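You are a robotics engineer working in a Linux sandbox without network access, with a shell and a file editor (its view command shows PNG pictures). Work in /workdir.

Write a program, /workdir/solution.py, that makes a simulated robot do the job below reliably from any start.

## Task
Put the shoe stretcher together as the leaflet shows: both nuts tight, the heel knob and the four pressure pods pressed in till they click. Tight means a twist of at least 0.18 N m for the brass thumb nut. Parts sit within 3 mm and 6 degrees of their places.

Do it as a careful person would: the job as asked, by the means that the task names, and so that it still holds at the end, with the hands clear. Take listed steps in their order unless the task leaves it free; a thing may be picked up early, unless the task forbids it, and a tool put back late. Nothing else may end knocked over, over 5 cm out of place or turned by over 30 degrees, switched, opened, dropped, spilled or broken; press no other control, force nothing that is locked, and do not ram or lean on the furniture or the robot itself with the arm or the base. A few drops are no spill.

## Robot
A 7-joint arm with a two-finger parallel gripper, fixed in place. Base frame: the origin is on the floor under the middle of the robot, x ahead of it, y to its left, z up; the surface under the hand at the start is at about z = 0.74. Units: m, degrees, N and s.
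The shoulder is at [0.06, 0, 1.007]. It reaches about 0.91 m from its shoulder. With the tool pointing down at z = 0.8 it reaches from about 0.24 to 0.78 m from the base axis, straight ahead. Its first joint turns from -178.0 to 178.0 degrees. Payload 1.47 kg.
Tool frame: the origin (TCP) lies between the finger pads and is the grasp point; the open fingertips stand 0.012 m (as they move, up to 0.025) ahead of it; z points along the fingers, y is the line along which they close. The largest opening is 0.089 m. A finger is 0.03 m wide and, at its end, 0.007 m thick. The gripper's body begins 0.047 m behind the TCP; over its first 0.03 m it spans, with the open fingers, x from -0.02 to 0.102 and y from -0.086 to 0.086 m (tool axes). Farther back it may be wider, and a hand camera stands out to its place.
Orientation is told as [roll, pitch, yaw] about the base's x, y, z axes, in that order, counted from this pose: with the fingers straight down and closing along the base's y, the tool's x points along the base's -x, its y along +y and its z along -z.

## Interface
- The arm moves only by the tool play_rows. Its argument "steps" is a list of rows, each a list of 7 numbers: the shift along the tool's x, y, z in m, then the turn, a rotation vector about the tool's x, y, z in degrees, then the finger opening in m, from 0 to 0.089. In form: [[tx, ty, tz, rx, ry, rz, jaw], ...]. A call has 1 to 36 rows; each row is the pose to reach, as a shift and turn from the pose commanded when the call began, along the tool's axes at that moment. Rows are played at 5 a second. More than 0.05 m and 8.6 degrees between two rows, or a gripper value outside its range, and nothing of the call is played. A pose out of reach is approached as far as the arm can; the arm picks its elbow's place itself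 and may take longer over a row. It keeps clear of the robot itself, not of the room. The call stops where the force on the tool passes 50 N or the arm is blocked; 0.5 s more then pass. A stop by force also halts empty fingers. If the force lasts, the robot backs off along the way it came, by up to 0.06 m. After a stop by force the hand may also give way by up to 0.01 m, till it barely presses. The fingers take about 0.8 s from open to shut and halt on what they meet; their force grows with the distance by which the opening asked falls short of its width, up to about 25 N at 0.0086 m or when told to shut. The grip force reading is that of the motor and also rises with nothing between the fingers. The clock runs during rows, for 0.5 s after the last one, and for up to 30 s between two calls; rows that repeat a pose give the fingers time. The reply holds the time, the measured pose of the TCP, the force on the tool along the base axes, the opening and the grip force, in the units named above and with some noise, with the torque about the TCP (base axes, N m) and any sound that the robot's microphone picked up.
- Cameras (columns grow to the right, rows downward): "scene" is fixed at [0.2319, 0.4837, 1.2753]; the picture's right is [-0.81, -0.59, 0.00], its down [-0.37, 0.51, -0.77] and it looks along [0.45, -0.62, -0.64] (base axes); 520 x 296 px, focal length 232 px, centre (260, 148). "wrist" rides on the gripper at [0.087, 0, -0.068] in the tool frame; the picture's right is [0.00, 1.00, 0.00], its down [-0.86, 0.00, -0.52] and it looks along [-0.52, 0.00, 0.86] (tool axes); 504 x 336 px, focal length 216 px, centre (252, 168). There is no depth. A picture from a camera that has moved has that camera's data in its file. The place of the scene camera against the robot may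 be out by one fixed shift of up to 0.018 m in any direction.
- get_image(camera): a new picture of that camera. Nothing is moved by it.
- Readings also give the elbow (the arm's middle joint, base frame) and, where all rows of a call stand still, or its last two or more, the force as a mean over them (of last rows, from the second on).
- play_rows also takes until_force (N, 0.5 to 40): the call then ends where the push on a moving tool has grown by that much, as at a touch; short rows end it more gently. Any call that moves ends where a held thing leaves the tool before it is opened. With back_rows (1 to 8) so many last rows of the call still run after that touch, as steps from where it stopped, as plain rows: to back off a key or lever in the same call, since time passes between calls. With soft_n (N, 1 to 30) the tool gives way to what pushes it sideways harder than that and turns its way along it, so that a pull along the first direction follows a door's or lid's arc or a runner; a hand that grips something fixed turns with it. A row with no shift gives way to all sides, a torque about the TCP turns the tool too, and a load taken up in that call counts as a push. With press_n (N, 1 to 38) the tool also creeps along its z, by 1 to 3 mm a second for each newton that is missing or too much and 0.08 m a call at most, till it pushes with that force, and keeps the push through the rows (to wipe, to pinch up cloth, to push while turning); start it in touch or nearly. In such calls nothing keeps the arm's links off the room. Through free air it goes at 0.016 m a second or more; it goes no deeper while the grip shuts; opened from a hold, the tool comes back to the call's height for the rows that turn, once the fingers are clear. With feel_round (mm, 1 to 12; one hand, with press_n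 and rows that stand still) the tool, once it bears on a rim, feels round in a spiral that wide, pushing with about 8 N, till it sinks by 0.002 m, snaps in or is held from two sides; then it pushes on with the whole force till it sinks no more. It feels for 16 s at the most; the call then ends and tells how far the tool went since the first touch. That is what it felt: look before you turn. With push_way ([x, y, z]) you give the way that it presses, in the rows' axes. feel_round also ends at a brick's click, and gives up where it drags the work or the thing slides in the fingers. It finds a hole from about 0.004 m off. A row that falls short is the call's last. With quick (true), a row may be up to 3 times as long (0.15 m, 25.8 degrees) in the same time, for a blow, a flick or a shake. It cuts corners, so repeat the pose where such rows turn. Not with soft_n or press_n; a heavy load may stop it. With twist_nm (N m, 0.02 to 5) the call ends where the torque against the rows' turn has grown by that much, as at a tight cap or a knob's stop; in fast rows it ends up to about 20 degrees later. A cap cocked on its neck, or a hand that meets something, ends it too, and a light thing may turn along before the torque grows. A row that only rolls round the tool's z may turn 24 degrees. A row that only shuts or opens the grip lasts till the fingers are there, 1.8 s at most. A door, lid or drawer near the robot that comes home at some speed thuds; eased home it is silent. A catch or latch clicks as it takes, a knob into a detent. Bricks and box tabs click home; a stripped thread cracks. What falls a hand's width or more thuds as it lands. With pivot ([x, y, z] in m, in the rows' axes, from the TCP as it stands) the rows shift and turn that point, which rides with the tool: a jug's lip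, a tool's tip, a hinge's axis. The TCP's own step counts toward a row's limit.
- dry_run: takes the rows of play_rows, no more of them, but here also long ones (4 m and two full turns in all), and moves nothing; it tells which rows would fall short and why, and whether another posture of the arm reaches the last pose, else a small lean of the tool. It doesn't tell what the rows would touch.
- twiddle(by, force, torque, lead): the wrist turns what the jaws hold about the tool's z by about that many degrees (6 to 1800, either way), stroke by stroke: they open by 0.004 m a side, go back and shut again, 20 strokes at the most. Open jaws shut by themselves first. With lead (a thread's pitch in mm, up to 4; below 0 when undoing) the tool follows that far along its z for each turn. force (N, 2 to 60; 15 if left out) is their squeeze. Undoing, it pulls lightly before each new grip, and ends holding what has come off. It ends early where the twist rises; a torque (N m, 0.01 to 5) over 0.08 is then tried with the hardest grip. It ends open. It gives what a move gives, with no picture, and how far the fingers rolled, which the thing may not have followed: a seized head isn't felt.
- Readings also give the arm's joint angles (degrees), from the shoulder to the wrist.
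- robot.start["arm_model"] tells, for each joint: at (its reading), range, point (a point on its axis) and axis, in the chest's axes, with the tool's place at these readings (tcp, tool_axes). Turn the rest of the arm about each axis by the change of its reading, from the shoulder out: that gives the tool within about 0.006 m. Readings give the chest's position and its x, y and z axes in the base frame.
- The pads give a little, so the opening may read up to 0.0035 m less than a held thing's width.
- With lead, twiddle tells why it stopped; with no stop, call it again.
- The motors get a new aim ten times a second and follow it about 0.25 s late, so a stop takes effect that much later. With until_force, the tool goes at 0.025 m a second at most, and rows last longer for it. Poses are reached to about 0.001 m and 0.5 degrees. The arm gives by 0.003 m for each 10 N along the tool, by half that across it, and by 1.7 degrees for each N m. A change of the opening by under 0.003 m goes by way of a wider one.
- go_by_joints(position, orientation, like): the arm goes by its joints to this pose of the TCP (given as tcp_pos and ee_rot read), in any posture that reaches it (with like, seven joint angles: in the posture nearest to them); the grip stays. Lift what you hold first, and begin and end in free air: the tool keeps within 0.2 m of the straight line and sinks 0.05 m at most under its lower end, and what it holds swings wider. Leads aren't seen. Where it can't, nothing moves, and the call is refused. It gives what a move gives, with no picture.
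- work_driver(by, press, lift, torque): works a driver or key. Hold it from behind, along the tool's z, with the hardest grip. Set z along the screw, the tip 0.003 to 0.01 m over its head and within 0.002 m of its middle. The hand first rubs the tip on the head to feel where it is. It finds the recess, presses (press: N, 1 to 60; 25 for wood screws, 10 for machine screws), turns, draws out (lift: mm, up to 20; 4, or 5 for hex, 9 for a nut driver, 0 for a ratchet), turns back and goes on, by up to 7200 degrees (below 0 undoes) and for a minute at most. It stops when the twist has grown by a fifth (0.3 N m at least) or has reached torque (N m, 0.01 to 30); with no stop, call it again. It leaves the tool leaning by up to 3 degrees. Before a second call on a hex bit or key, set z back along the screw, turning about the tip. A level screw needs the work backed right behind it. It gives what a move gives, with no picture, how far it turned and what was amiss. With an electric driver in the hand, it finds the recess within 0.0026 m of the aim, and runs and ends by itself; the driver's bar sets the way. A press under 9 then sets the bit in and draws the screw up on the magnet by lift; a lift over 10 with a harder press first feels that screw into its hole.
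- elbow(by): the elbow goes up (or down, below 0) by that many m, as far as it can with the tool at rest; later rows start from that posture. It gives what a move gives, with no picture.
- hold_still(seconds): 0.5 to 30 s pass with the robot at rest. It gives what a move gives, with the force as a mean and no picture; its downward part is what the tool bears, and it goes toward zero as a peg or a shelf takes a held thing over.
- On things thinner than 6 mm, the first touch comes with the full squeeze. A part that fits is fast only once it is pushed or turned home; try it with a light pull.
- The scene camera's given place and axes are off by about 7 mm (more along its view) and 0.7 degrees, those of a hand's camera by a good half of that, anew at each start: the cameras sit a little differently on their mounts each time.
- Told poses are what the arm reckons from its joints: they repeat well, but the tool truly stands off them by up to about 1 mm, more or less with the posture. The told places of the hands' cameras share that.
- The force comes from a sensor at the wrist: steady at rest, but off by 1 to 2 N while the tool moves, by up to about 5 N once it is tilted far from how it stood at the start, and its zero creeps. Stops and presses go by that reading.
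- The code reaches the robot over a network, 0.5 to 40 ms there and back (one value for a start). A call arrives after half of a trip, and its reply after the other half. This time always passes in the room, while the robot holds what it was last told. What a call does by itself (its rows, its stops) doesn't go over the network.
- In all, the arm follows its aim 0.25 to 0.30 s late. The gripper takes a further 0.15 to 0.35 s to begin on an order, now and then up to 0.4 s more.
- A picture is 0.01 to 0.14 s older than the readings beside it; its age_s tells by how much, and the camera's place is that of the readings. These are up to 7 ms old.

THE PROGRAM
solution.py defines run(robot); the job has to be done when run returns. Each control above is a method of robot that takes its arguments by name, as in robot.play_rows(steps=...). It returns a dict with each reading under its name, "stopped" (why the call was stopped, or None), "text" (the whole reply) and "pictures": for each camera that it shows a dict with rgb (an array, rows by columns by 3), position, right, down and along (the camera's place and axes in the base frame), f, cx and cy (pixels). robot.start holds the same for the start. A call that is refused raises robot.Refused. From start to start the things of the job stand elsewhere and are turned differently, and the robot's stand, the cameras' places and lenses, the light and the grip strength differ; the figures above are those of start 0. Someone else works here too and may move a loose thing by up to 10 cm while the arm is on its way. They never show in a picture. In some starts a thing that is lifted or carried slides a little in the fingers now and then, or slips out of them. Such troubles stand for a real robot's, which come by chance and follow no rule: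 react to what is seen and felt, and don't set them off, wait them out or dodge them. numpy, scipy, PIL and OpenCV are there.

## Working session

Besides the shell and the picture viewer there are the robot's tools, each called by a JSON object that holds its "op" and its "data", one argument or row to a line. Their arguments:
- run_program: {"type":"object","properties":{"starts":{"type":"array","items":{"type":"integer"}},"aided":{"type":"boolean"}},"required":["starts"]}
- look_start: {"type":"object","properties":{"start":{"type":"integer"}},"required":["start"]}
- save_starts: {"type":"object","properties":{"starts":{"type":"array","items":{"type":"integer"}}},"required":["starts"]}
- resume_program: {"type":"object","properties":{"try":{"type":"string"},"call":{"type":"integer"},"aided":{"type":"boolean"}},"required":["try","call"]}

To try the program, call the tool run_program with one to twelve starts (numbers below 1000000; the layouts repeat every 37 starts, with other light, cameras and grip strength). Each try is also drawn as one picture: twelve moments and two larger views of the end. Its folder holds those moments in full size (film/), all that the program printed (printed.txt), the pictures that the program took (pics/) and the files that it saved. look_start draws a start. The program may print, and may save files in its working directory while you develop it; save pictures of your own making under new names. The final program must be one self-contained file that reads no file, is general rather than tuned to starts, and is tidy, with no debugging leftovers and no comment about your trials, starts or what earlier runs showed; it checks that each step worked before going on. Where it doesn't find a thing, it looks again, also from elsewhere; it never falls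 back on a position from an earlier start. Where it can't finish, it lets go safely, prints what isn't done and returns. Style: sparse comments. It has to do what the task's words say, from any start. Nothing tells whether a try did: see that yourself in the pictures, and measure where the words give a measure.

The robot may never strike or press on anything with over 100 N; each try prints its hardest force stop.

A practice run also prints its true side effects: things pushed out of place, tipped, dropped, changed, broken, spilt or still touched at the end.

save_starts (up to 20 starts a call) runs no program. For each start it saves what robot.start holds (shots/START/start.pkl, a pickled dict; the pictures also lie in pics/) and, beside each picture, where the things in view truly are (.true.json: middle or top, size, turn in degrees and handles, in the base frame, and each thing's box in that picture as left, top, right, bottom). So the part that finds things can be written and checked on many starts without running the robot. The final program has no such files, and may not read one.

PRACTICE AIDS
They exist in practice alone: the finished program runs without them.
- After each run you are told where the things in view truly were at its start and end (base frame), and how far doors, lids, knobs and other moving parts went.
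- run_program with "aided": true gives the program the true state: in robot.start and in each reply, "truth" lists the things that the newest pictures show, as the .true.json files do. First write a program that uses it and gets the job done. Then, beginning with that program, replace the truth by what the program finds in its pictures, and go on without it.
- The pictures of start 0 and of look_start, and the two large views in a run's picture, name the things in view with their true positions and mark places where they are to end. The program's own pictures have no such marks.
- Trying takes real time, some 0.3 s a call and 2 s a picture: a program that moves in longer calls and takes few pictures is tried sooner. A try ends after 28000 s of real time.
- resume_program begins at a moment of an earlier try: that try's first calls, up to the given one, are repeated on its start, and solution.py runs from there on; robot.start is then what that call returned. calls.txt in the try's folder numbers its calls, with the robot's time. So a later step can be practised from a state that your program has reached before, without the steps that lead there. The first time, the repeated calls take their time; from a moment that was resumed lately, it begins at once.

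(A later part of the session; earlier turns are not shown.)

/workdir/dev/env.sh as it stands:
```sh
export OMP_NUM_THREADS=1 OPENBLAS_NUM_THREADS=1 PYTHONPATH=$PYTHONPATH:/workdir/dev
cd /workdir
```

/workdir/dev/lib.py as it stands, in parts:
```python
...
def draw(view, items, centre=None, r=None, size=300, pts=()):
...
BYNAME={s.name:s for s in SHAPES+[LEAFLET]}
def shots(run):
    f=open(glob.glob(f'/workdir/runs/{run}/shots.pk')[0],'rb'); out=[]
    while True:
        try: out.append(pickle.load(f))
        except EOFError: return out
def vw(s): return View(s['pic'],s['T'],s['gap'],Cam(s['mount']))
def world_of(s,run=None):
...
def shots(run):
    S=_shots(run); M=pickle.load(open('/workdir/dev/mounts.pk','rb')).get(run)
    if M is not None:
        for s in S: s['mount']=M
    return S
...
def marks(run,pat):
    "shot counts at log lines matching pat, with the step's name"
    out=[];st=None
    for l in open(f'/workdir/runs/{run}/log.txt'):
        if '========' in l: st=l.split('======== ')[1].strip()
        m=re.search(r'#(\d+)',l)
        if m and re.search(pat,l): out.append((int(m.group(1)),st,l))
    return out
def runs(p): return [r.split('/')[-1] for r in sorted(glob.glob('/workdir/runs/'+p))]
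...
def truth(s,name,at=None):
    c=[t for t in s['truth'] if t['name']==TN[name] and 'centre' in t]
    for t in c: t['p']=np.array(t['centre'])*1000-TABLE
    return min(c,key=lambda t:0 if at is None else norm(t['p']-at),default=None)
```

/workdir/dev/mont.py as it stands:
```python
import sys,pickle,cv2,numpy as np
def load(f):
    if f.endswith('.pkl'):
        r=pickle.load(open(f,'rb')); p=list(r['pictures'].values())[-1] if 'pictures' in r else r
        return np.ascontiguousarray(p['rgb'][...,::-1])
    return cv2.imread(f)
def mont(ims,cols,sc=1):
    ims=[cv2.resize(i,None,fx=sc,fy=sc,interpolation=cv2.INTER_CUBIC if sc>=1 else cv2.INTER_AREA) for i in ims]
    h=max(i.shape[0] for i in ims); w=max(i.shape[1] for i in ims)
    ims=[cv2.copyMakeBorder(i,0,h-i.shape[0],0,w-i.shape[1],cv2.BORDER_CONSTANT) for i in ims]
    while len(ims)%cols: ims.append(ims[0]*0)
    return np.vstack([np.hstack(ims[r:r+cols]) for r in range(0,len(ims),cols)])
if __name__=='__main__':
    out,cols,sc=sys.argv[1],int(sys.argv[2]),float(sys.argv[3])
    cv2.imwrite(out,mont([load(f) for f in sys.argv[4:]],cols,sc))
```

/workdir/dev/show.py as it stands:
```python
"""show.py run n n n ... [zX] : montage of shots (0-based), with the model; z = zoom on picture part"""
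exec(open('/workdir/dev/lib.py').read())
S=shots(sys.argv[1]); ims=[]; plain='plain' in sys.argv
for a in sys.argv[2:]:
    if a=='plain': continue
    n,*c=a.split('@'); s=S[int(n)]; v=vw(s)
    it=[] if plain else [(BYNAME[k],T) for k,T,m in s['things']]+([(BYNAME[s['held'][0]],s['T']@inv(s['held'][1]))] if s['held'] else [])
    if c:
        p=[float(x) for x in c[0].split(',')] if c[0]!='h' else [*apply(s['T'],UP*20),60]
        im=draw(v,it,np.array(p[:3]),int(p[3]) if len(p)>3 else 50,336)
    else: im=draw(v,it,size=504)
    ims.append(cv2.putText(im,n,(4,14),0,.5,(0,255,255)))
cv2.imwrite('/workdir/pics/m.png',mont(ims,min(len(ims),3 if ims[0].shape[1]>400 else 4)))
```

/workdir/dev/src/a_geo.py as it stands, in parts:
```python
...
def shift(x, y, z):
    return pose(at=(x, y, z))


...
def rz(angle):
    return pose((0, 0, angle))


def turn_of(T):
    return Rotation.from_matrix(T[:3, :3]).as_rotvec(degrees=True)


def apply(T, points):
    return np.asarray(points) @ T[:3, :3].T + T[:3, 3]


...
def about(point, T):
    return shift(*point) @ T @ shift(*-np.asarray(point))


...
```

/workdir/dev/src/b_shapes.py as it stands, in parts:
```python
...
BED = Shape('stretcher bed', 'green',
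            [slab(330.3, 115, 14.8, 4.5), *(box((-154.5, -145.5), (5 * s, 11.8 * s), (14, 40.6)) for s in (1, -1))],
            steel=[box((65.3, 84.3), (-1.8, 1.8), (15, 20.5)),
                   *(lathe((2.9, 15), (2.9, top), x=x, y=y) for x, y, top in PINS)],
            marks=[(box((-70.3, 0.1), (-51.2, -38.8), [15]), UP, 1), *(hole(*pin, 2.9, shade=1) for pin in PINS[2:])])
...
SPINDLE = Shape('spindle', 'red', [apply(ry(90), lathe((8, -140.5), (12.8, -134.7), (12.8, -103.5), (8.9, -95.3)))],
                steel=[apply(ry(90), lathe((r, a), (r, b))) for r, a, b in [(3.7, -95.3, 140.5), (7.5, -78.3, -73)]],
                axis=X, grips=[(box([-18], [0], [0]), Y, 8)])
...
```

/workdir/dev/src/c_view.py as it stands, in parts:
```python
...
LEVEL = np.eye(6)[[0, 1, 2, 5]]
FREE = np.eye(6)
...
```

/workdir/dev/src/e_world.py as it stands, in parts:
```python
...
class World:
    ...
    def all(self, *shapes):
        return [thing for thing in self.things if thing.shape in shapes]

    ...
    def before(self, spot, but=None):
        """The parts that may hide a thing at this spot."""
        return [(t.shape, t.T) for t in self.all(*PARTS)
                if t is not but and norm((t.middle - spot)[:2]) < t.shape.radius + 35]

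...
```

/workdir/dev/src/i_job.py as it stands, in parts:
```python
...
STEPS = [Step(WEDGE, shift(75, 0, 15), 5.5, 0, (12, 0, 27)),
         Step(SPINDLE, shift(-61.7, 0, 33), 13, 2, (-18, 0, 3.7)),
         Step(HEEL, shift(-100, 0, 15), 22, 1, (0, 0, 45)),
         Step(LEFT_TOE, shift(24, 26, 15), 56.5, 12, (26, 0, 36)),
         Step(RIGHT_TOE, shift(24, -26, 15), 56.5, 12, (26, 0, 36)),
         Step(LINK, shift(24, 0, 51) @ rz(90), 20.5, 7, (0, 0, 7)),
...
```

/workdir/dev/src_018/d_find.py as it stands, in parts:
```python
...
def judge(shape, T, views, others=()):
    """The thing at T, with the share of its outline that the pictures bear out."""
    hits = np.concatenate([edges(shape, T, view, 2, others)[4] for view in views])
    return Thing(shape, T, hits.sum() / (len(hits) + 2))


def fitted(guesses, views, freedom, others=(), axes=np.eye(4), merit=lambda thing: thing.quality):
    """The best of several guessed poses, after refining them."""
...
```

```bash
cd /workdir; sed -n '100,230p' runs/020_start83/log.txt | grep -v 'track_bed -> True\| recover \|raise_elbow' | sed 's/  */ /g' | cut -c1-170 | head -75;  . dev/env.sh; python dev/show.py 020_start83 89 94 95 200 203 205
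```

```text
 459.9 c280 #89 DROP right toe block [ 70. -28.3 125.6]
 465.8 c284 #89 release at [ 23.1 -25.5 131.6] yaw 0.0 tilt 0.3 F[ 0. -0.6 0.1]
 474.5 c292 #92 inspect -> [375. 44. 0.] 260 [('wood', [384.0, 68.0])] 
 474.5 c292 #92 sits wedge
 481.0 c296 #94 misfit -> [inf inf] TRUE d[ 0.3 0. -0.5] yaw 107.0 tilt 0 
 484.7 c300 #96 misfit -> [inf inf] TRUE d[ 0.6 0.2 -0.5] yaw 107.0 tilt 0 
 484.7 c300 #96 !! bring Dislodged 0
 484.7 c300 #96 bring ASIDE ======== right toe block
 489.0 c304 #97 ~ [447. 83.6 89.6] g88.5 {'out of reach, approached as far as the arm can': 'row 1'}
 491.6 c308 #99 track_bed -> False [0. 0.] 0.00 
 491.6 c308 #99 refind_bed 
 499.5 c314 #102 track_bed -> False [0. 0.] 0.00 
 499.5 c314 #102 inspect -> [384. 68. 14.] 170 left toe block [319. 28. 33.] t0 q0.89 [('wood', [395.0, 72.0])] [37.4s]
 534.9 c320 #105 inspect -> [384. 68. 14.] 320 wedge [350. 31. 28.] t0 q0.83; spindle [ 391. -101. 33.] t0 q0.61; heel block [ 400. -140. 37.] t0 q0.87; left toe block [3
 546.9 c326 #108 track_bed -> False [0. 0.] -0.00 
 546.9 c326 #108 refind_bed 
 555.3 c332 #111 inspect -> [409. 64. 14.] 170 [('wood', [321.0, 63.0]), ('brass', [340.0, 79.0])] [8.0s]
 568.3 c338 #114 track_bed -> False [0. 0.] -0.00 
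 568.3 c338 #114 refind_bed 
 577.6 c344 #117 inspect -> [321. 63. 14.] 170 [('wood', [327.0, 99.0]), ('brass', [327.0, 101.0])] [41.9s]
 614.0 c350 #120 track_bed -> False [0. 0.] -0.00 
 614.0 c350 #120 refind_bed 
 621.6 c356 #123 inspect -> [327. 99. 14.] 170 [('wood', [345.0, 38.0])] [8.2s]
 635.8 c362 #126 inspect -> [345. 38. 14.] 170 [('wood', [386.0, 30.0])] [38.9s]
 677.9 c370 #129 inspect -> [386. 30. 14.] 170 [('wood', [332.0, 117.0]), ('wood', [410.0, -55.0]), ('wood', [345.0, -65.0])] [6.3s]
 689.7 c377 #132 inspect -> [410. -55. 14.] 170 heel block [407. -82. 37.] t0 q0.83 [6.6s]
 702.8 c383 #135 inspect -> [ 436. -391. 14.] 170 [('wood', [438.0, -395.0]), ('wood', [451.0, -434.0])] [38.1s]
 738.6 c389 #138 inspect -> [ 451. -434. 14.] 170 [('wood', [435.0, -395.0]), ('wood', [445.0, -433.0])] [79.7s]
 777.1 c392 #139 ~ [ 319.4 -711.3 94.6] g88.5 {'out of reach, approached as far as the arm can': 'row 1'}
 780.5 c396 #141 inspect -> [ 385. -810. 14.] 170 [('wood', [406.0, -810.0]), ('wood', [437.0, -810.0])] [7.1s]
 780.5 c396 #141 !! inspect Setback there is no place to look from
 794.2 c402 #144 inspect -> [407. -82. 37.] 170 heel block [407. -82. 37.] t0 q0.90 [5.1s]
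 794.2 c402 #144 sweep 
 813.1 c413 #149 ~ [176.5 516.8 304.2] g88.5 {'out of reach, approached as far as the arm can': 'row 1'}
 842.6 c427 #156 inspect -> [351. 77. 14.] 170 left toe block [304. 74. 32.] t0 q0.75 [('wood', [399.0, 124.0]), ('brass', [323.0, 101.0])] [4.1s]
 849.8 c430 #157 ~ [350. 162.1 93. ] g88.5 {'out of reach, approached as far as the arm can': 'row 1'}
 853.0 c434 #159 inspect -> [399. 124. 14.] 170 left toe block [305. 74. 32.] t0 q0.75 [('wood', [463.0, 56.0])] 
 866.1 c438 #160 ~ [484.3 114.2 93. ] g88.5 {'out of reach, approached as far as the arm can': 'row 1'}
 868.6 c441 #161 ~ [435.6 -5.5 93.4] g88.5 {'out of reach, approached as far as the arm can': 'row 1'}
 870.0 c443 #162 inspect -> [463. 56. 14.] 170 [('wood', [434.0, -13.0])] [5.0s]
 875.8 c444 #162 ~ [522.4 28.6 92. ] g88.5 {'out of reach, approached as far as the arm can': 'row 1'}
 880.2 c448 #163 ~ [381.9 -40.3 97. ] g89.2 {'out of reach, approached as far as the arm can': 'row 1'}
 882.2 c450 #163 ~ [378.2 -43.6 97.9] g89.2 {'out of reach, approached as far as the arm can': 'row 1'}
 883.2 c451 #163 !! inspect Setback the arm did not get there
 890.7 c458 #166 inspect -> [ 435. -391. 14.] 170 [('wood', [437.0, -393.0]), ('wood', [468.0, -428.0])] [58.6s]
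 926.5 c464 #169 inspect -> [ 468. -428. 14.] 170 [('wood', [450.0, -435.0])] [41.1s]
 963.9 c470 #172 track_bed -> False [0. 0.] -0.00 
 963.9 c470 #172 refind_bed 
 971.2 c476 #175 inspect -> [305. 74. 32.] 170 left toe block [263. 69. 32.] t0 q0.73 [('wood', [370.0, 54.0])] [34.1s]
1007.1 c482 #178 track_bed -> False [0. 0.] -0.00 
1007.1 c482 #178 refind_bed 
1015.4 c488 #181 inspect -> [370. 54. 14.] 170 left toe block [263. 69. 32.] t0 q0.73 [('wood', [341.0, -3.0]), ('brass', [278.0, 85.0])] [9.7s]
1030.0 c494 #184 track_bed -> False [0. 0.] -0.00 
1030.0 c494 #184 refind_bed 
1037.3 c500 #187 inspect -> [341. -3. 14.] 170 left toe block [262. 69. 32.] t0 q0.73 [('wood', [383.0, 21.0])] [8.1s]
1051.3 c506 #190 track_bed -> False [0. 0.] -0.00 
1051.3 c506 #190 refind_bed 
1059.0 c512 #193 inspect -> [383. 21. 14.] 170 right toe block [384. 9. 33.] t0 q0.69; heel block [382. -74. 38.] t0 q0.63 [26.2s]
1059.0 c512 #193 find -> [383.9 9.2 32.7] yaw -38.2 tilt 0.0 q0.69 TRUE d[0.1 0.8 0.3] yaw -38.0 tilt 0 [488.0s]
1059.0 c512 #193 plan -> w40 (0, 0)>(0, 0) at [ 2.5 0.5 17.4] g53,53 regrasp [500. 440. 18.] yaw 0.0 tilt 0.0 
1098.5 c521 #195 pick -> gap 40.0 off [-0.2 0.4 -0.3] [ 0.2 -0. 0.3] 
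1105.0 c523 #196 measure_hold -> True q0.81 TRUE d[0.4 0.6 0.4] yaw 0.0 tilt 1 
1108.3 c524 #196 release at [ 362.2 -246.6 0.2] yaw -114.1 tilt 0.2 F[ 0. -0.8 0.3]
1116.2 c532 #199 inspect -> [501. 439. 18.] 170 right toe block [501. 440. 18.] t0 q0.92 
1116.2 c532 #199 find -> [500.7 439.8 18. ] yaw -0.2 tilt 0.0 q0.92 TRUE d[0.3 1.2 0. ] yaw 0.0 tilt 0 
1116.2 c532 #199 bring ASIDE ======== left toe block
1125.8 c538 #202 track_bed -> False [0. 0.] -0.00 
1125.8 c538 #202 refind_bed 
1133.6 c544 #205 inspect -> [262. 69. 32.] 170 left toe block [262. 69. 33.] t0 q0.58 [('brass', [276.0, 84.0])] [25.2s]
1133.6 c544 #205 find -> [262.3 69.2 32.8] yaw 121.4 tilt 0.0 q0.58 TRUE d[ 0.7 -0.2 0.2] yaw 121.0 tilt 0 [25.2s]
1133.6 c544 #205 plan -> w40 (-5, 0)>(-5, 0) at [-12.4 0.5 18.5] g53,53 regrasp [620. 350. 18.] yaw 150.0 tilt 0.0 
1164.2 c547 #206 ~ [270.2 58.1 63.1] g52.7 stopped in row 11: touch 
1164.2 c547 #206 !! pick Setback the fingers met something
1170.5 c554 #209 inspect -> [262. 69. 33.] 170 left toe block [262. 70. 32.] t0 q0.76 [('brass', [272.0, 111.0]), ('brass', [293.0, 131.0])] [7.3s]
1170.5 c554 #209 find -> [262.3 69.5 32.4] yaw 121.3 tilt 0.0 q0.76 TRUE d[ 0.7 -0.5 0.6] yaw 121.0 tilt 0 [7.3s]
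```

View /workdir/pics/m.png

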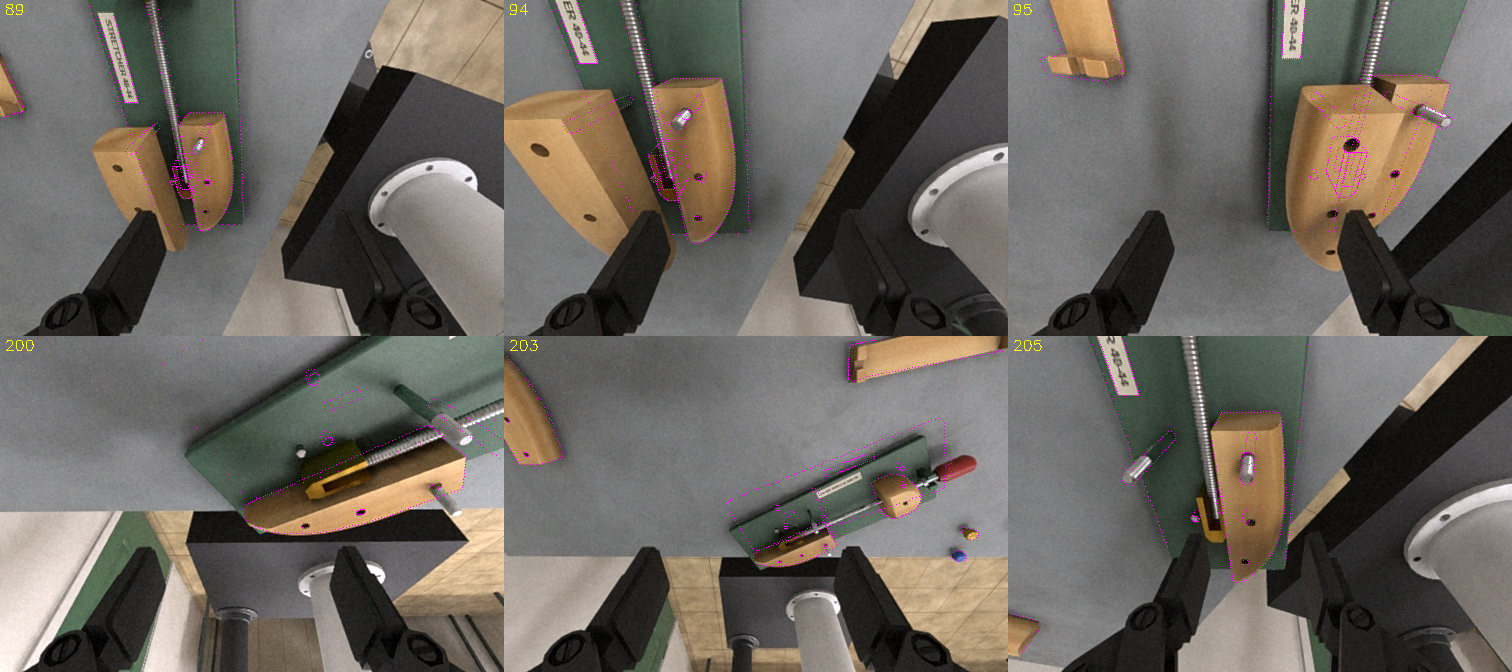

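```bash
cd /workdir; for r in runs/01[5-9]_*; do n=$(grep -c 'left the tool' $r/log.txt); if [ $n -gt 0 ]; then echo -n "$(basename $r): "; awk '/========/{st=$0; sub(/.*======== /,"",st)} /pick ->/{tp=$1} /left the tool/{printf "%s dt=%.0f %s %s %s %s| ", st, $1-tp, $5,$6,$7,$8}' $r/log.txt; echo; fi; done; ls -d runs/01[5-9]_* | wc -l
echo; grep -n '!!\|DROP\|GAVE\| sits' runs/020_start84/log.txt | sed 's/  */ /g' | cut -c1-110 | tail -22; tail -22 runs/020_start84/log.txt | sed 's/  */ /g' | cut -c1-150
```

```text
015_start16: wedge dt=4 [407.1 -49.7 63. ]| left toe block dt=3 [481.6 129.5 93.3] g0.0| 
015_start19: thumb nut dt=2 [587.1 278.9 67.5] g0.0| 
015_start7: heel block dt=2 [215.8 419.1 78.1] g0.0| 
017_start14: right toe block dt=4 [421.9 34.3 119.9] g0.0| 
017_start15: wedge dt=3 [375.6 111.3 103.8] g0.0| 
017_start17: wedge dt=6 [449.3 81.8 129.6] g0.0| 
018_start44: heel block dt=3 [206.1 409.7 78.7] g0.0| right toe block dt=-1059 tool'; self.check_grip()  | 
018_start46: thumb nut dt=2 [ 452.6 -222.3 90.3]| 
018_start47: left toe block dt=2 [547.8 31.4 129. ]| 
018_start48: right toe block dt=2 [422.4 375.7 152.3] g0.0| 
018_start49: left toe block dt=85 [497.7 303.5 121.4] g0.0| right toe block dt=2 [223.6 443.1 79.9] g0.0| right toe block dt=3 [ 65.5 570.3 101.2]| right toe block dt=46 [390.5 415.3 129.8] g0.0| right toe block dt=7 [272.6 661.3 120.5] g0.0| 
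019_start53: thumb nut dt=366 [ 544.5 -545.1 42.4]| 
019_start74: right toe block dt=2 [390.6 122.2 100.2] g0.0| 
019_start77: left toe block dt=3 [536.7 27.3 69.2] g0.0| heel knob dt=3 [ 526.1 -216.8 94.5]| 
42

46: 226.6 c119 #44 !! pick Setback the fingers met something
96: 390.4 c223 #71 DROP on its side
124: 519.5 c303 #93 DROP link [ 43.4 11.1 110.8]
129: 535.1 c315 #96 sits wedge
132: 539.1 c319 #98 sits spindle
135: 543.7 c323 #100 sits heel block
138: 547.9 c327 #102 sits left toe block
141: 552.8 c331 #104 sits right toe block
156: 611.0 c376 #120 sits wedge
159: 615.2 c380 #122 sits left toe block
162: 619.1 c384 #124 sits right toe block
170: 645.7 c404 #131 DROP thumb nut [54.5 77.9 89.8]
175: 660.7 c416 #134 sits wedge
178: 664.7 c420 #136 sits spindle
181: 669.7 c424 #138 sits heel block
184: 674.3 c428 #140 sits left toe block
187: 678.8 c432 #142 sits right toe block
190: 683.8 c436 #144 sits link
215: 919.6 c499 #161 DROP thumb nut [146.5 -76.1 79.4]
241:1140.8 c556 #174 sits wedge
246:1145.5 c561 #176 sits spindle
251:1156.3 c569 #180 sits heel block
1133.3 c548 #172 ~ [ 470.1 -206.2 86.5] g38.4 the twist at the wrist rose to the torque asked for {'fingers rolled': 133.0, 'strokes': 3}
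1136.0 c550 #172 raise_elbow [ 21.6 10.2 -49.6 128.5 12.5 45.4 118.6]
1136.9 c551 #172 ~ [ 469.4 -206.1 116. ] g38.4 {'out of reach, approached as far as the arm can': 'row 1'}
1138.3 c553 #173 raise_elbow [ 26.5 -7. -46.9 137.1 -7. 47.9 139.8]
1139.2 c554 #173 ~ [ 442.8 -145.8 143.3] g88.8 {'out of reach, approached as far as the arm can': 'row 1'}
1140.8 c556 #174 track_bed -> True [-0.2 0.1] 0.10 
1140.8 c556 #174 misfit -> [ 0.4 -0.3] TRUE d[ 0.4 0. -0.1] yaw -135.0 tilt 0 
1140.8 c556 #174 sits wedge
1140.8 c556 #174 raise_elbow [ 12.4 18.6 -46.7 114.8 16.7 53.4 112.3]
1142.4 c557 #174 ~ [ 497.3 -262.8 142.4] g88.8 {'out of reach, approached as far as the arm can': 'row 1'}
1145.5 c561 #176 track_bed -> True [-0.4 -0.2] -0.01 
1145.5 c561 #176 misfit -> [ 0.4 -0.7] TRUE d[ 0.1 -0. 0.2] yaw -93.0 tilt 0 
1145.5 c561 #176 sits spindle
1151.1 c565 #178 track_bed -> True [0.1 0.2] 0.00 
1151.1 c565 #178 misfit -> [ 8.3 -0.9] TRUE d[ 5.4 -2.1 0.9] yaw -93.0 tilt 11 
1156.3 c569 #180 track_bed -> True [ 0.1 -0.2] -0.02 
1156.3 c569 #180 misfit -> [ 8.8 -0.5] TRUE d[ 6.2 -1.1 0.5] yaw -93.0 tilt 11 
1156.3 c569 #180 sits heel block
1160.9 c573 #182 track_bed -> True [-0.1 0.1] -0.13 
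1160.9 c573 #182 misfit -> [ 0.8 -0.6] TRUE d[-0.5 -0.1 0.1] yaw -93.0 tilt 0 
1160.9 c573 #182 recover 
1164.3 c575 #182 END cpu 129grep: runs/016_start9/log.txt: No such file or directory
bash: [: -gt: unary operator expected
```

```bash
cd /workdir; . dev/env.sh; python dev/show.py 020_start84 176 177 179; grep -n '!!\|DROP\|GAVE' runs/020_start86/log.txt | sed 's/  */ /g' | cut -c1-110 | tail; awk '/DROP link/{f=1} f&&n<22{print;n++}' runs/020_start86/log.txt | sed 's/  */ /g' | grep -v 'track_bed -> True' | cut -c1-150
```

```text
19: 115.1 c66 #26 !! pick Setback it is no longer where it was
37: 181.5 c118 #42 DROP spindle [ -0.3 134.2 64. ]
58: 265.6 c179 #60 DROP heel block [-94.9 5.1 81.8]
79: 331.1 c225 #77 DROP left toe block [-81.9 27.8 114.5]
131: 617.2 c372 #122 DROP link [ 23.6 0.6 111. ]
162: 787.0 c495 #180 !! find Unfinished it is not to be found
163: 787.0 c495 #180 GAVE UP it is not to be found
169: 807.8 c511 #185 DROP heel knob [199.7 19.4 77.1]
230: 988.3 c647 #229 DROP blue pod [ 94.8 -9.3 102.5]
288:1145.2 c769 #271 DROP orange pod [193.1 47.8 58.2]
 617.2 c372 #122 DROP link [ 23.6 0.6 111. ]
 622.1 c375 #122 recover 
 623.3 c376 #122 release at [ 23.5 0.8 130.4] yaw -90.1 tilt 0.2 F[-0.6 -0.1 -0.5]
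 632.0 c384 #125 inspect -> [436. 332. 0.] 260 
 632.0 c384 #125 sits wedge
 635.9 c388 #127 misfit -> [1.1 0.6] TRUE d[-0.6 -0.7 -1.1] yaw -48.0 tilt 0 
 635.9 c388 #127 sits spindle
 640.4 c392 #129 misfit -> [ 0.6 -1.6] TRUE d[1.2 0.4 1.6] yaw -49.0 tilt 146 
 640.4 c392 #129 sits heel block
 644.7 c396 #131 misfit -> [ 0.8 -0.3] TRUE d[ 0. 0.2 -0.2] yaw -49.0 tilt 0 
 644.7 c396 #131 sits left toe block
 649.5 c400 #133 misfit -> [ 0.9 -0.5] TRUE d[ 0. -0.5 0.5] yaw -49.0 tilt 0 
 649.5 c400 #133 sits right toe block
 653.5 c404 #135 misfit -> [ 1. -0.3] TRUE d[0.5 0.7 0.3] yaw -48.0 tilt 0 
 662.6 c410 #138 inspect -> [767. 178. 6.] 170 
 669.5 c416 #141 inspect -> [767. 178. 6.] 320 heel knob [607. 116. 11.] t0 q0.72; blue pod [700. 88. 10.] t0 q0.89; blue pod [718. 306. 10.] t0 q0.86
```

View /workdir/pics/m.png

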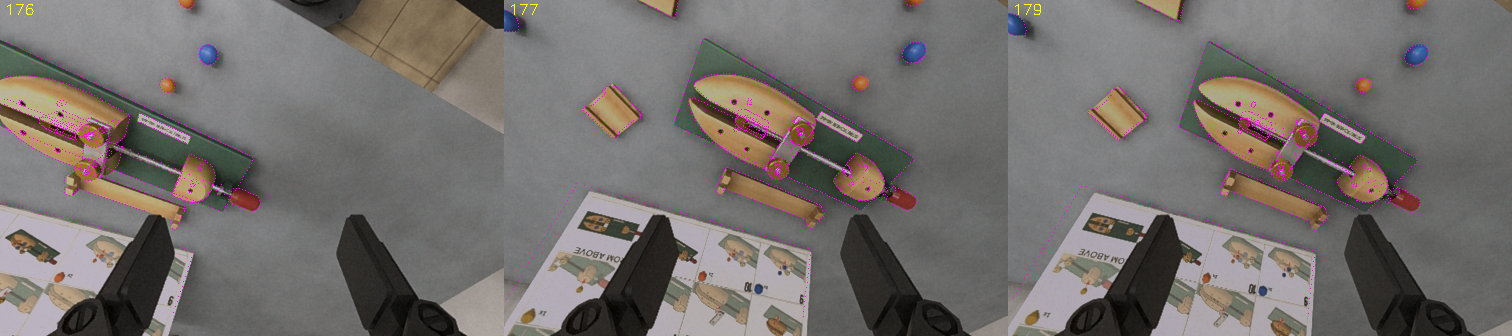

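```bash
cd /workdir; . dev/env.sh; cat > dev/i1.py <<'E'
exec(open('/workdir/dev/lib.py').read())
S=shots('020_start84')
for a in (176,178):
    vs=[vw(S[a]),vw(S[a+1])]; W=world_of(S[176]); bed=W.all(BED)[0]
    seat=bed.T@STEPS[1].seat; others=[(t.shape,t.T) for t in W.things if t.mounted and t.shape not in (BED,SPINDLE)]
    print('seat',judge(SPINDLE,seat,vs,others).quality)
    for z in (0,2):
      for turn in (0,-3,3):
        T=shift(0,0,z)@seat@about(X*SPINDLE.points[:,0].min(),rz(turn))
        f=fitted([(SPINDLE,T)],vs,LEVEL,others); print(z,turn,round(f.quality,2),(inv(seat)@f.T)[:3,3],turn_of(inv(seat)@f.T))
ims=[draw(v,[(SPINDLE,seat)],apply(seat,(-100,0,0)),35,400) for v in vs]+[draw(v,[],apply(seat,(-100,0,0)),35,400) for v in vs]
cv2.imwrite('pics/m.png',mont(ims,4))
E
python dev/i1.py
```

```text
seat 0.6260640228181551
0 0 0.67 [-0.24 -0.86 -1.  ] [ 0.    0.   -0.52]
0 -3 0.68 [-0.57 -5.02 -0.91] [ 0.    0.   -2.56]
0 3 0.6 [-0.79  6.65 -1.48] [0.   0.   2.92]
2 0 0.67 [-0.25 -0.86 -1.  ] [ 0.    0.   -0.52]
2 -3 0.68 [-0.57 -5.02 -0.91] [ 0.    0.   -2.56]
2 3 0.6 [-0.78  6.65 -1.47] [0.   0.   2.92]
seat 0.6176955194396871
0 0 0.67 [ 0.6  -1.09 -0.59] [ 0.    0.   -0.47]
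0 -3 0.67 [ 0.56 -5.78 -0.48] [ 0.    0.   -2.62]
0 3 0.6 [-0.21  6.8  -1.35] [0.   0.   3.17]
2 0 0.67 [ 0.59 -1.07 -0.57] [ 0.    0.   -0.47]
2 -3 0.67 [ 0.52 -5.75 -0.49] [ 0.    0.   -2.61]
2 3 0.59 [-0.17  6.8  -1.32] [0.   0.   3.18]
```

View /workdir/pics/m.png

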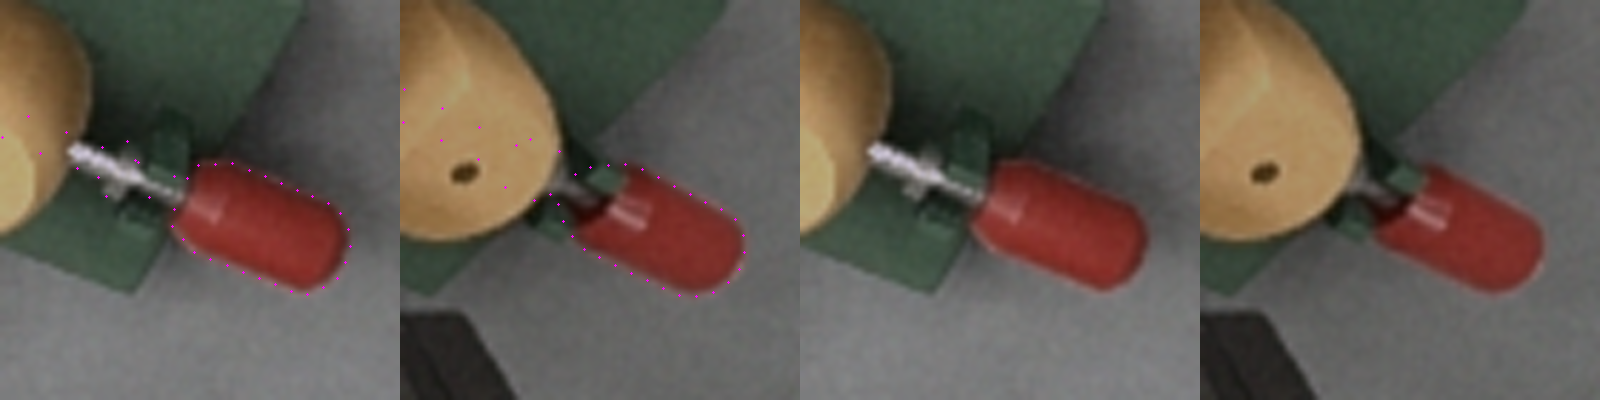

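```bash
cd /workdir; . dev/env.sh; cp -r dev/src dev/src_020; cat > dev/i2.py <<'E'
exec(open('/workdir/dev/lib.py').read())
def fallen(W,shape,T,views):
    spot=apply(T,shape.middle); bottom=apply(T,shape.points)[:,2].min()
    guesses=[(shape,shift(0,0,z-bottom)@T) for z in range(15,75,6)]
    return fitted(guesses,views,FREE,W.before(spot)), fitted(guesses,views,LEVEL,W.before(spot))
for r in runs('020_*')+runs('018_*'):
    S=None
    for n,st,l in marks(r,'DROP (?!on its)'):
        p=[float(x) for x in l[l.index('[')+1:l.index(']')].split()]
        if abs(p[0])>190 or abs(p[1])>70: continue
        S=S or shots(r)
        rel=[m for m in marks(r,'release at') if m[0]==n]
        if not rel or n+3>len(S): continue
        m=re.search(r'\[(.*?)\] yaw (\S+)',rel[0][2]); q=[float(x) for x in m.group(1).split()]
        W=world_of(S[n]); bed=W.all(BED)[0]; shape=BYNAME[st]
        T=bed.T@shift(*q)@rz(float(m.group(2)))
        views=[vw(s) for s in S[n:n+3]]; t=time.time(); a,b=fallen(W,shape,T,views); tr=truth(S[n+2],st,b.middle) or truth(S[n],st,b.middle)
        print(r,n,st,q[:2],'FREE %.2f LEVEL %.2f'%(a.quality,b.quality),tr and (norm(tr['p']-a.middle).round(),norm(tr['p']-b.middle).round(),tr['tilt']))
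E
python dev/i2.py
```

```text
020_start79 35 heel block [-102.5, 6.9] FREE 0.88 LEVEL 0.36 (np.float64(1.0), np.float64(10.0), 21)
020_start79 55 left toe block [-172.0, 77.4] FREE 0.13 LEVEL 0.11 (np.float64(78.0), np.float64(79.0), 97)
020_start79 85 right toe block [23.9, -25.4] FREE 0.18 LEVEL 0.16 (np.float64(26.0), np.float64(25.0), 0)
020_start79 109 link [97.3, 13.7] FREE 0.91 LEVEL 0.91 (np.float64(1.0), np.float64(1.0), 0)
020_start79 153 blue pod [86.7, -19.7] FREE 0.95 LEVEL 0.94 (np.float64(1.0), np.float64(1.0), 0)
020_start80 20 wedge [45.3, -34.2] FREE 0.51 LEVEL 0.51 (np.float64(6.0), np.float64(6.0), 90)
020_start80 52 left toe block [180.1, -113.2] FREE 0.12 LEVEL 0.12 (np.float64(52.0), np.float64(54.0), 90)
020_start80 221 blue pod [-11.6, -57.0] FREE 0.36 LEVEL 0.36 (np.float64(8.0), np.float64(8.0), 43)
020_start81 19 wedge [75.0, -0.2] FREE 0.51 LEVEL 0.42 (np.float64(8.0), np.float64(9.0), 11)
020_start81 573 blue pod [79.7, 24.4] FREE 0.16 LEVEL 0.15 (np.float64(70.0), np.float64(69.0), 180)
020_start82 27 spindle [-53.3, -17.8] FREE 0.24 LEVEL 0.24 (np.float64(20.0), np.float64(19.0), 11)
020_start82 100 thumb nut [-37.2, 57.8] FREE 0.40 LEVEL 0.36 (np.float64(7.0), np.float64(8.0), 90)
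020_start83 89 right toe block [23.1, -25.5] FREE 0.88 LEVEL 0.48 (np.float64(0.0), np.float64(3.0), 6)
020_start84 27 spindle [-52.5, 25.2] FREE 0.19 LEVEL 0.21 (np.float64(28.0), np.float64(27.0), 10)
020_start84 93 link [43.8, 14.0] FREE 0.84 LEVEL 0.84 (np.float64(1.0), np.float64(1.0), 0)
020_start85 27 spindle [-61.9, -0.5] FREE 0.74 LEVEL 0.74 (np.float64(1.0), np.float64(1.0), 11)
020_start85 66 link [28.2, 5.2] FREE 0.74 LEVEL 0.70 (np.float64(40.0), np.float64(42.0), 180)
020_start85 94 thumb nut [90.9, 28.4] FREE 0.82 LEVEL 0.79 (np.float64(1.0), np.float64(1.0), 0)
020_start85 124 thumb nut [82.0, 21.6] FREE 0.74 LEVEL 0.73 (np.float64(1.0), np.float64(1.0), 0)
020_start86 60 heel block [-103.1, 5.4] FREE 0.87 LEVEL 0.87 (np.float64(1.0), np.float64(1.0), 0)
020_start86 77 left toe block [-128.1, 27.5] FREE 0.16 LEVEL 0.14 (np.float64(90.0), np.float64(91.0), 180)
020_start86 122 link [23.5, 0.8] FREE 0.78 LEVEL 0.77 (np.float64(1.0), np.float64(1.0), 0)
020_start86 229 blue pod [94.4, -8.7] FREE 0.83 LEVEL 0.82 (np.float64(0.0), np.float64(0.0), 0)
020_start87 19 wedge [84.5, 32.9] FREE 0.75 LEVEL 0.73 (np.float64(0.0), np.float64(0.0), 0)
020_start87 35 spindle [-26.9, 36.0] FREE 0.10 LEVEL 0.09 (np.float64(117.0), np.float64(116.0), 63)
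020_start87 69 right toe block [-151.6, 54.5] FREE 0.88 LEVEL 0.88 (np.float64(1.0), np.float64(1.0), 0)
020_start87 131 heel knob [-92.3, 6.7] FREE 0.18 LEVEL 0.17 (np.float64(88.0), np.float64(87.0), 180)
020_start87 233 blue pod [101.0, -12.8] FREE 0.24 LEVEL 0.24 (np.float64(8.0), np.float64(8.0), 108)
018_start42 65 link [154.2, -4.7] FREE 0.43 LEVEL 0.48 (np.float64(96.0), np.float64(95.0), 177)
018_start42 91 thumb nut [41.1, -13.3] FREE 0.74 LEVEL 0.54 (np.float64(1.0), np.float64(1.0), 23)
018_start43 64 link [30.0, 10.7] FREE 0.44 LEVEL 0.46 (np.float64(83.0), np.float64(83.0), 0)
018_start43 175 thumb nut [43.0, -37.6] FREE 0.33 LEVEL 0.33 (np.float64(75.0), np.float64(75.0), 0)
018_start44 148 link [33.5, 9.5] FREE 0.53 LEVEL 0.49 (np.float64(37.0), np.float64(35.0), 180)
018_start45 149 blue pod [65.5, 34.5] FREE 0.61 LEVEL 0.64 (np.float64(4.0), np.float64(3.0), 104)
018_start45 274 orange pod [-102.8, 41.9] FREE 0.38 LEVEL 0.41 (np.float64(5.0), np.float64(1.0), 90)
018_start46 75 link [-146.2, -36.2] FREE 0.19 LEVEL 0.19 (np.float64(44.0), np.float64(33.0), 20)
018_start47 35 spindle [-44.4, 46.0] FREE 0.76 LEVEL 0.68 (np.float64(1.0), np.float64(3.0), 9)
018_start47 63 left toe block [-165.7, 47.3] FREE 0.18 LEVEL 0.17 (np.float64(21.0), np.float64(21.0), 0)
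018_start47 130 link [23.2, -6.3] FREE 0.64 LEVEL 0.63 (np.float64(43.0), np.float64(43.0), 158)
018_start47 180 heel knob [-12.3, -59.7] FREE 0.14 LEVEL 0.12 (np.float64(48.0), np.float64(49.0), 98)
018_start47 234 blue pod [80.7, -8.2] FREE 0.36 LEVEL 0.27 (np.float64(21.0), np.float64(8.0), 43)
018_start48 51 right toe block [-53.0, -7.6] FREE 0.19 LEVEL 0.17 (np.float64(6.0), np.float64(17.0), 49)
018_start48 250 orange pod [46.4, -34.4] FREE 0.27 LEVEL 0.34 (np.float64(230.0), np.float64(230.0), 0)
018_start48 308 orange pod [-9.7, -40.7] FREE 0.21 LEVEL 0.21 (np.float64(134.0), np.float64(135.0), 0)
018_start49 65 heel block [-112.3, 31.0] FREE 0.14 LEVEL 0.13 (np.float64(148.0), np.float64(147.0), 96)
018_start49 97 left toe block [-143.5, 24.4] FREE 0.16 LEVEL 0.13 (np.float64(92.0), np.float64(88.0), 180)
018_start50 115 thumb nut [182.0, 34.4] FREE 0.44 LEVEL 0.39 (np.float64(11.0), np.float64(12.0), 0)
018_start51 77 heel knob [-73.7, 5.0] FREE 0.18 LEVEL 0.16 (np.float64(155.0), np.float64(153.0), 98)
018_start52 59 link [182.5, 64.8] FREE 0.21 LEVEL 0.20 (np.float64(61.0), np.float64(61.0), 14)
018_start52 85 thumb nut [49.1, -14.0] FREE 0.72 LEVEL 0.71 (np.float64(1.0), np.float64(0.0), 0)
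018_start52 115 thumb nut [24.4, -18.0] FREE 0.31 LEVEL 0.27 (np.float64(33.0), np.float64(33.0), 180)
```

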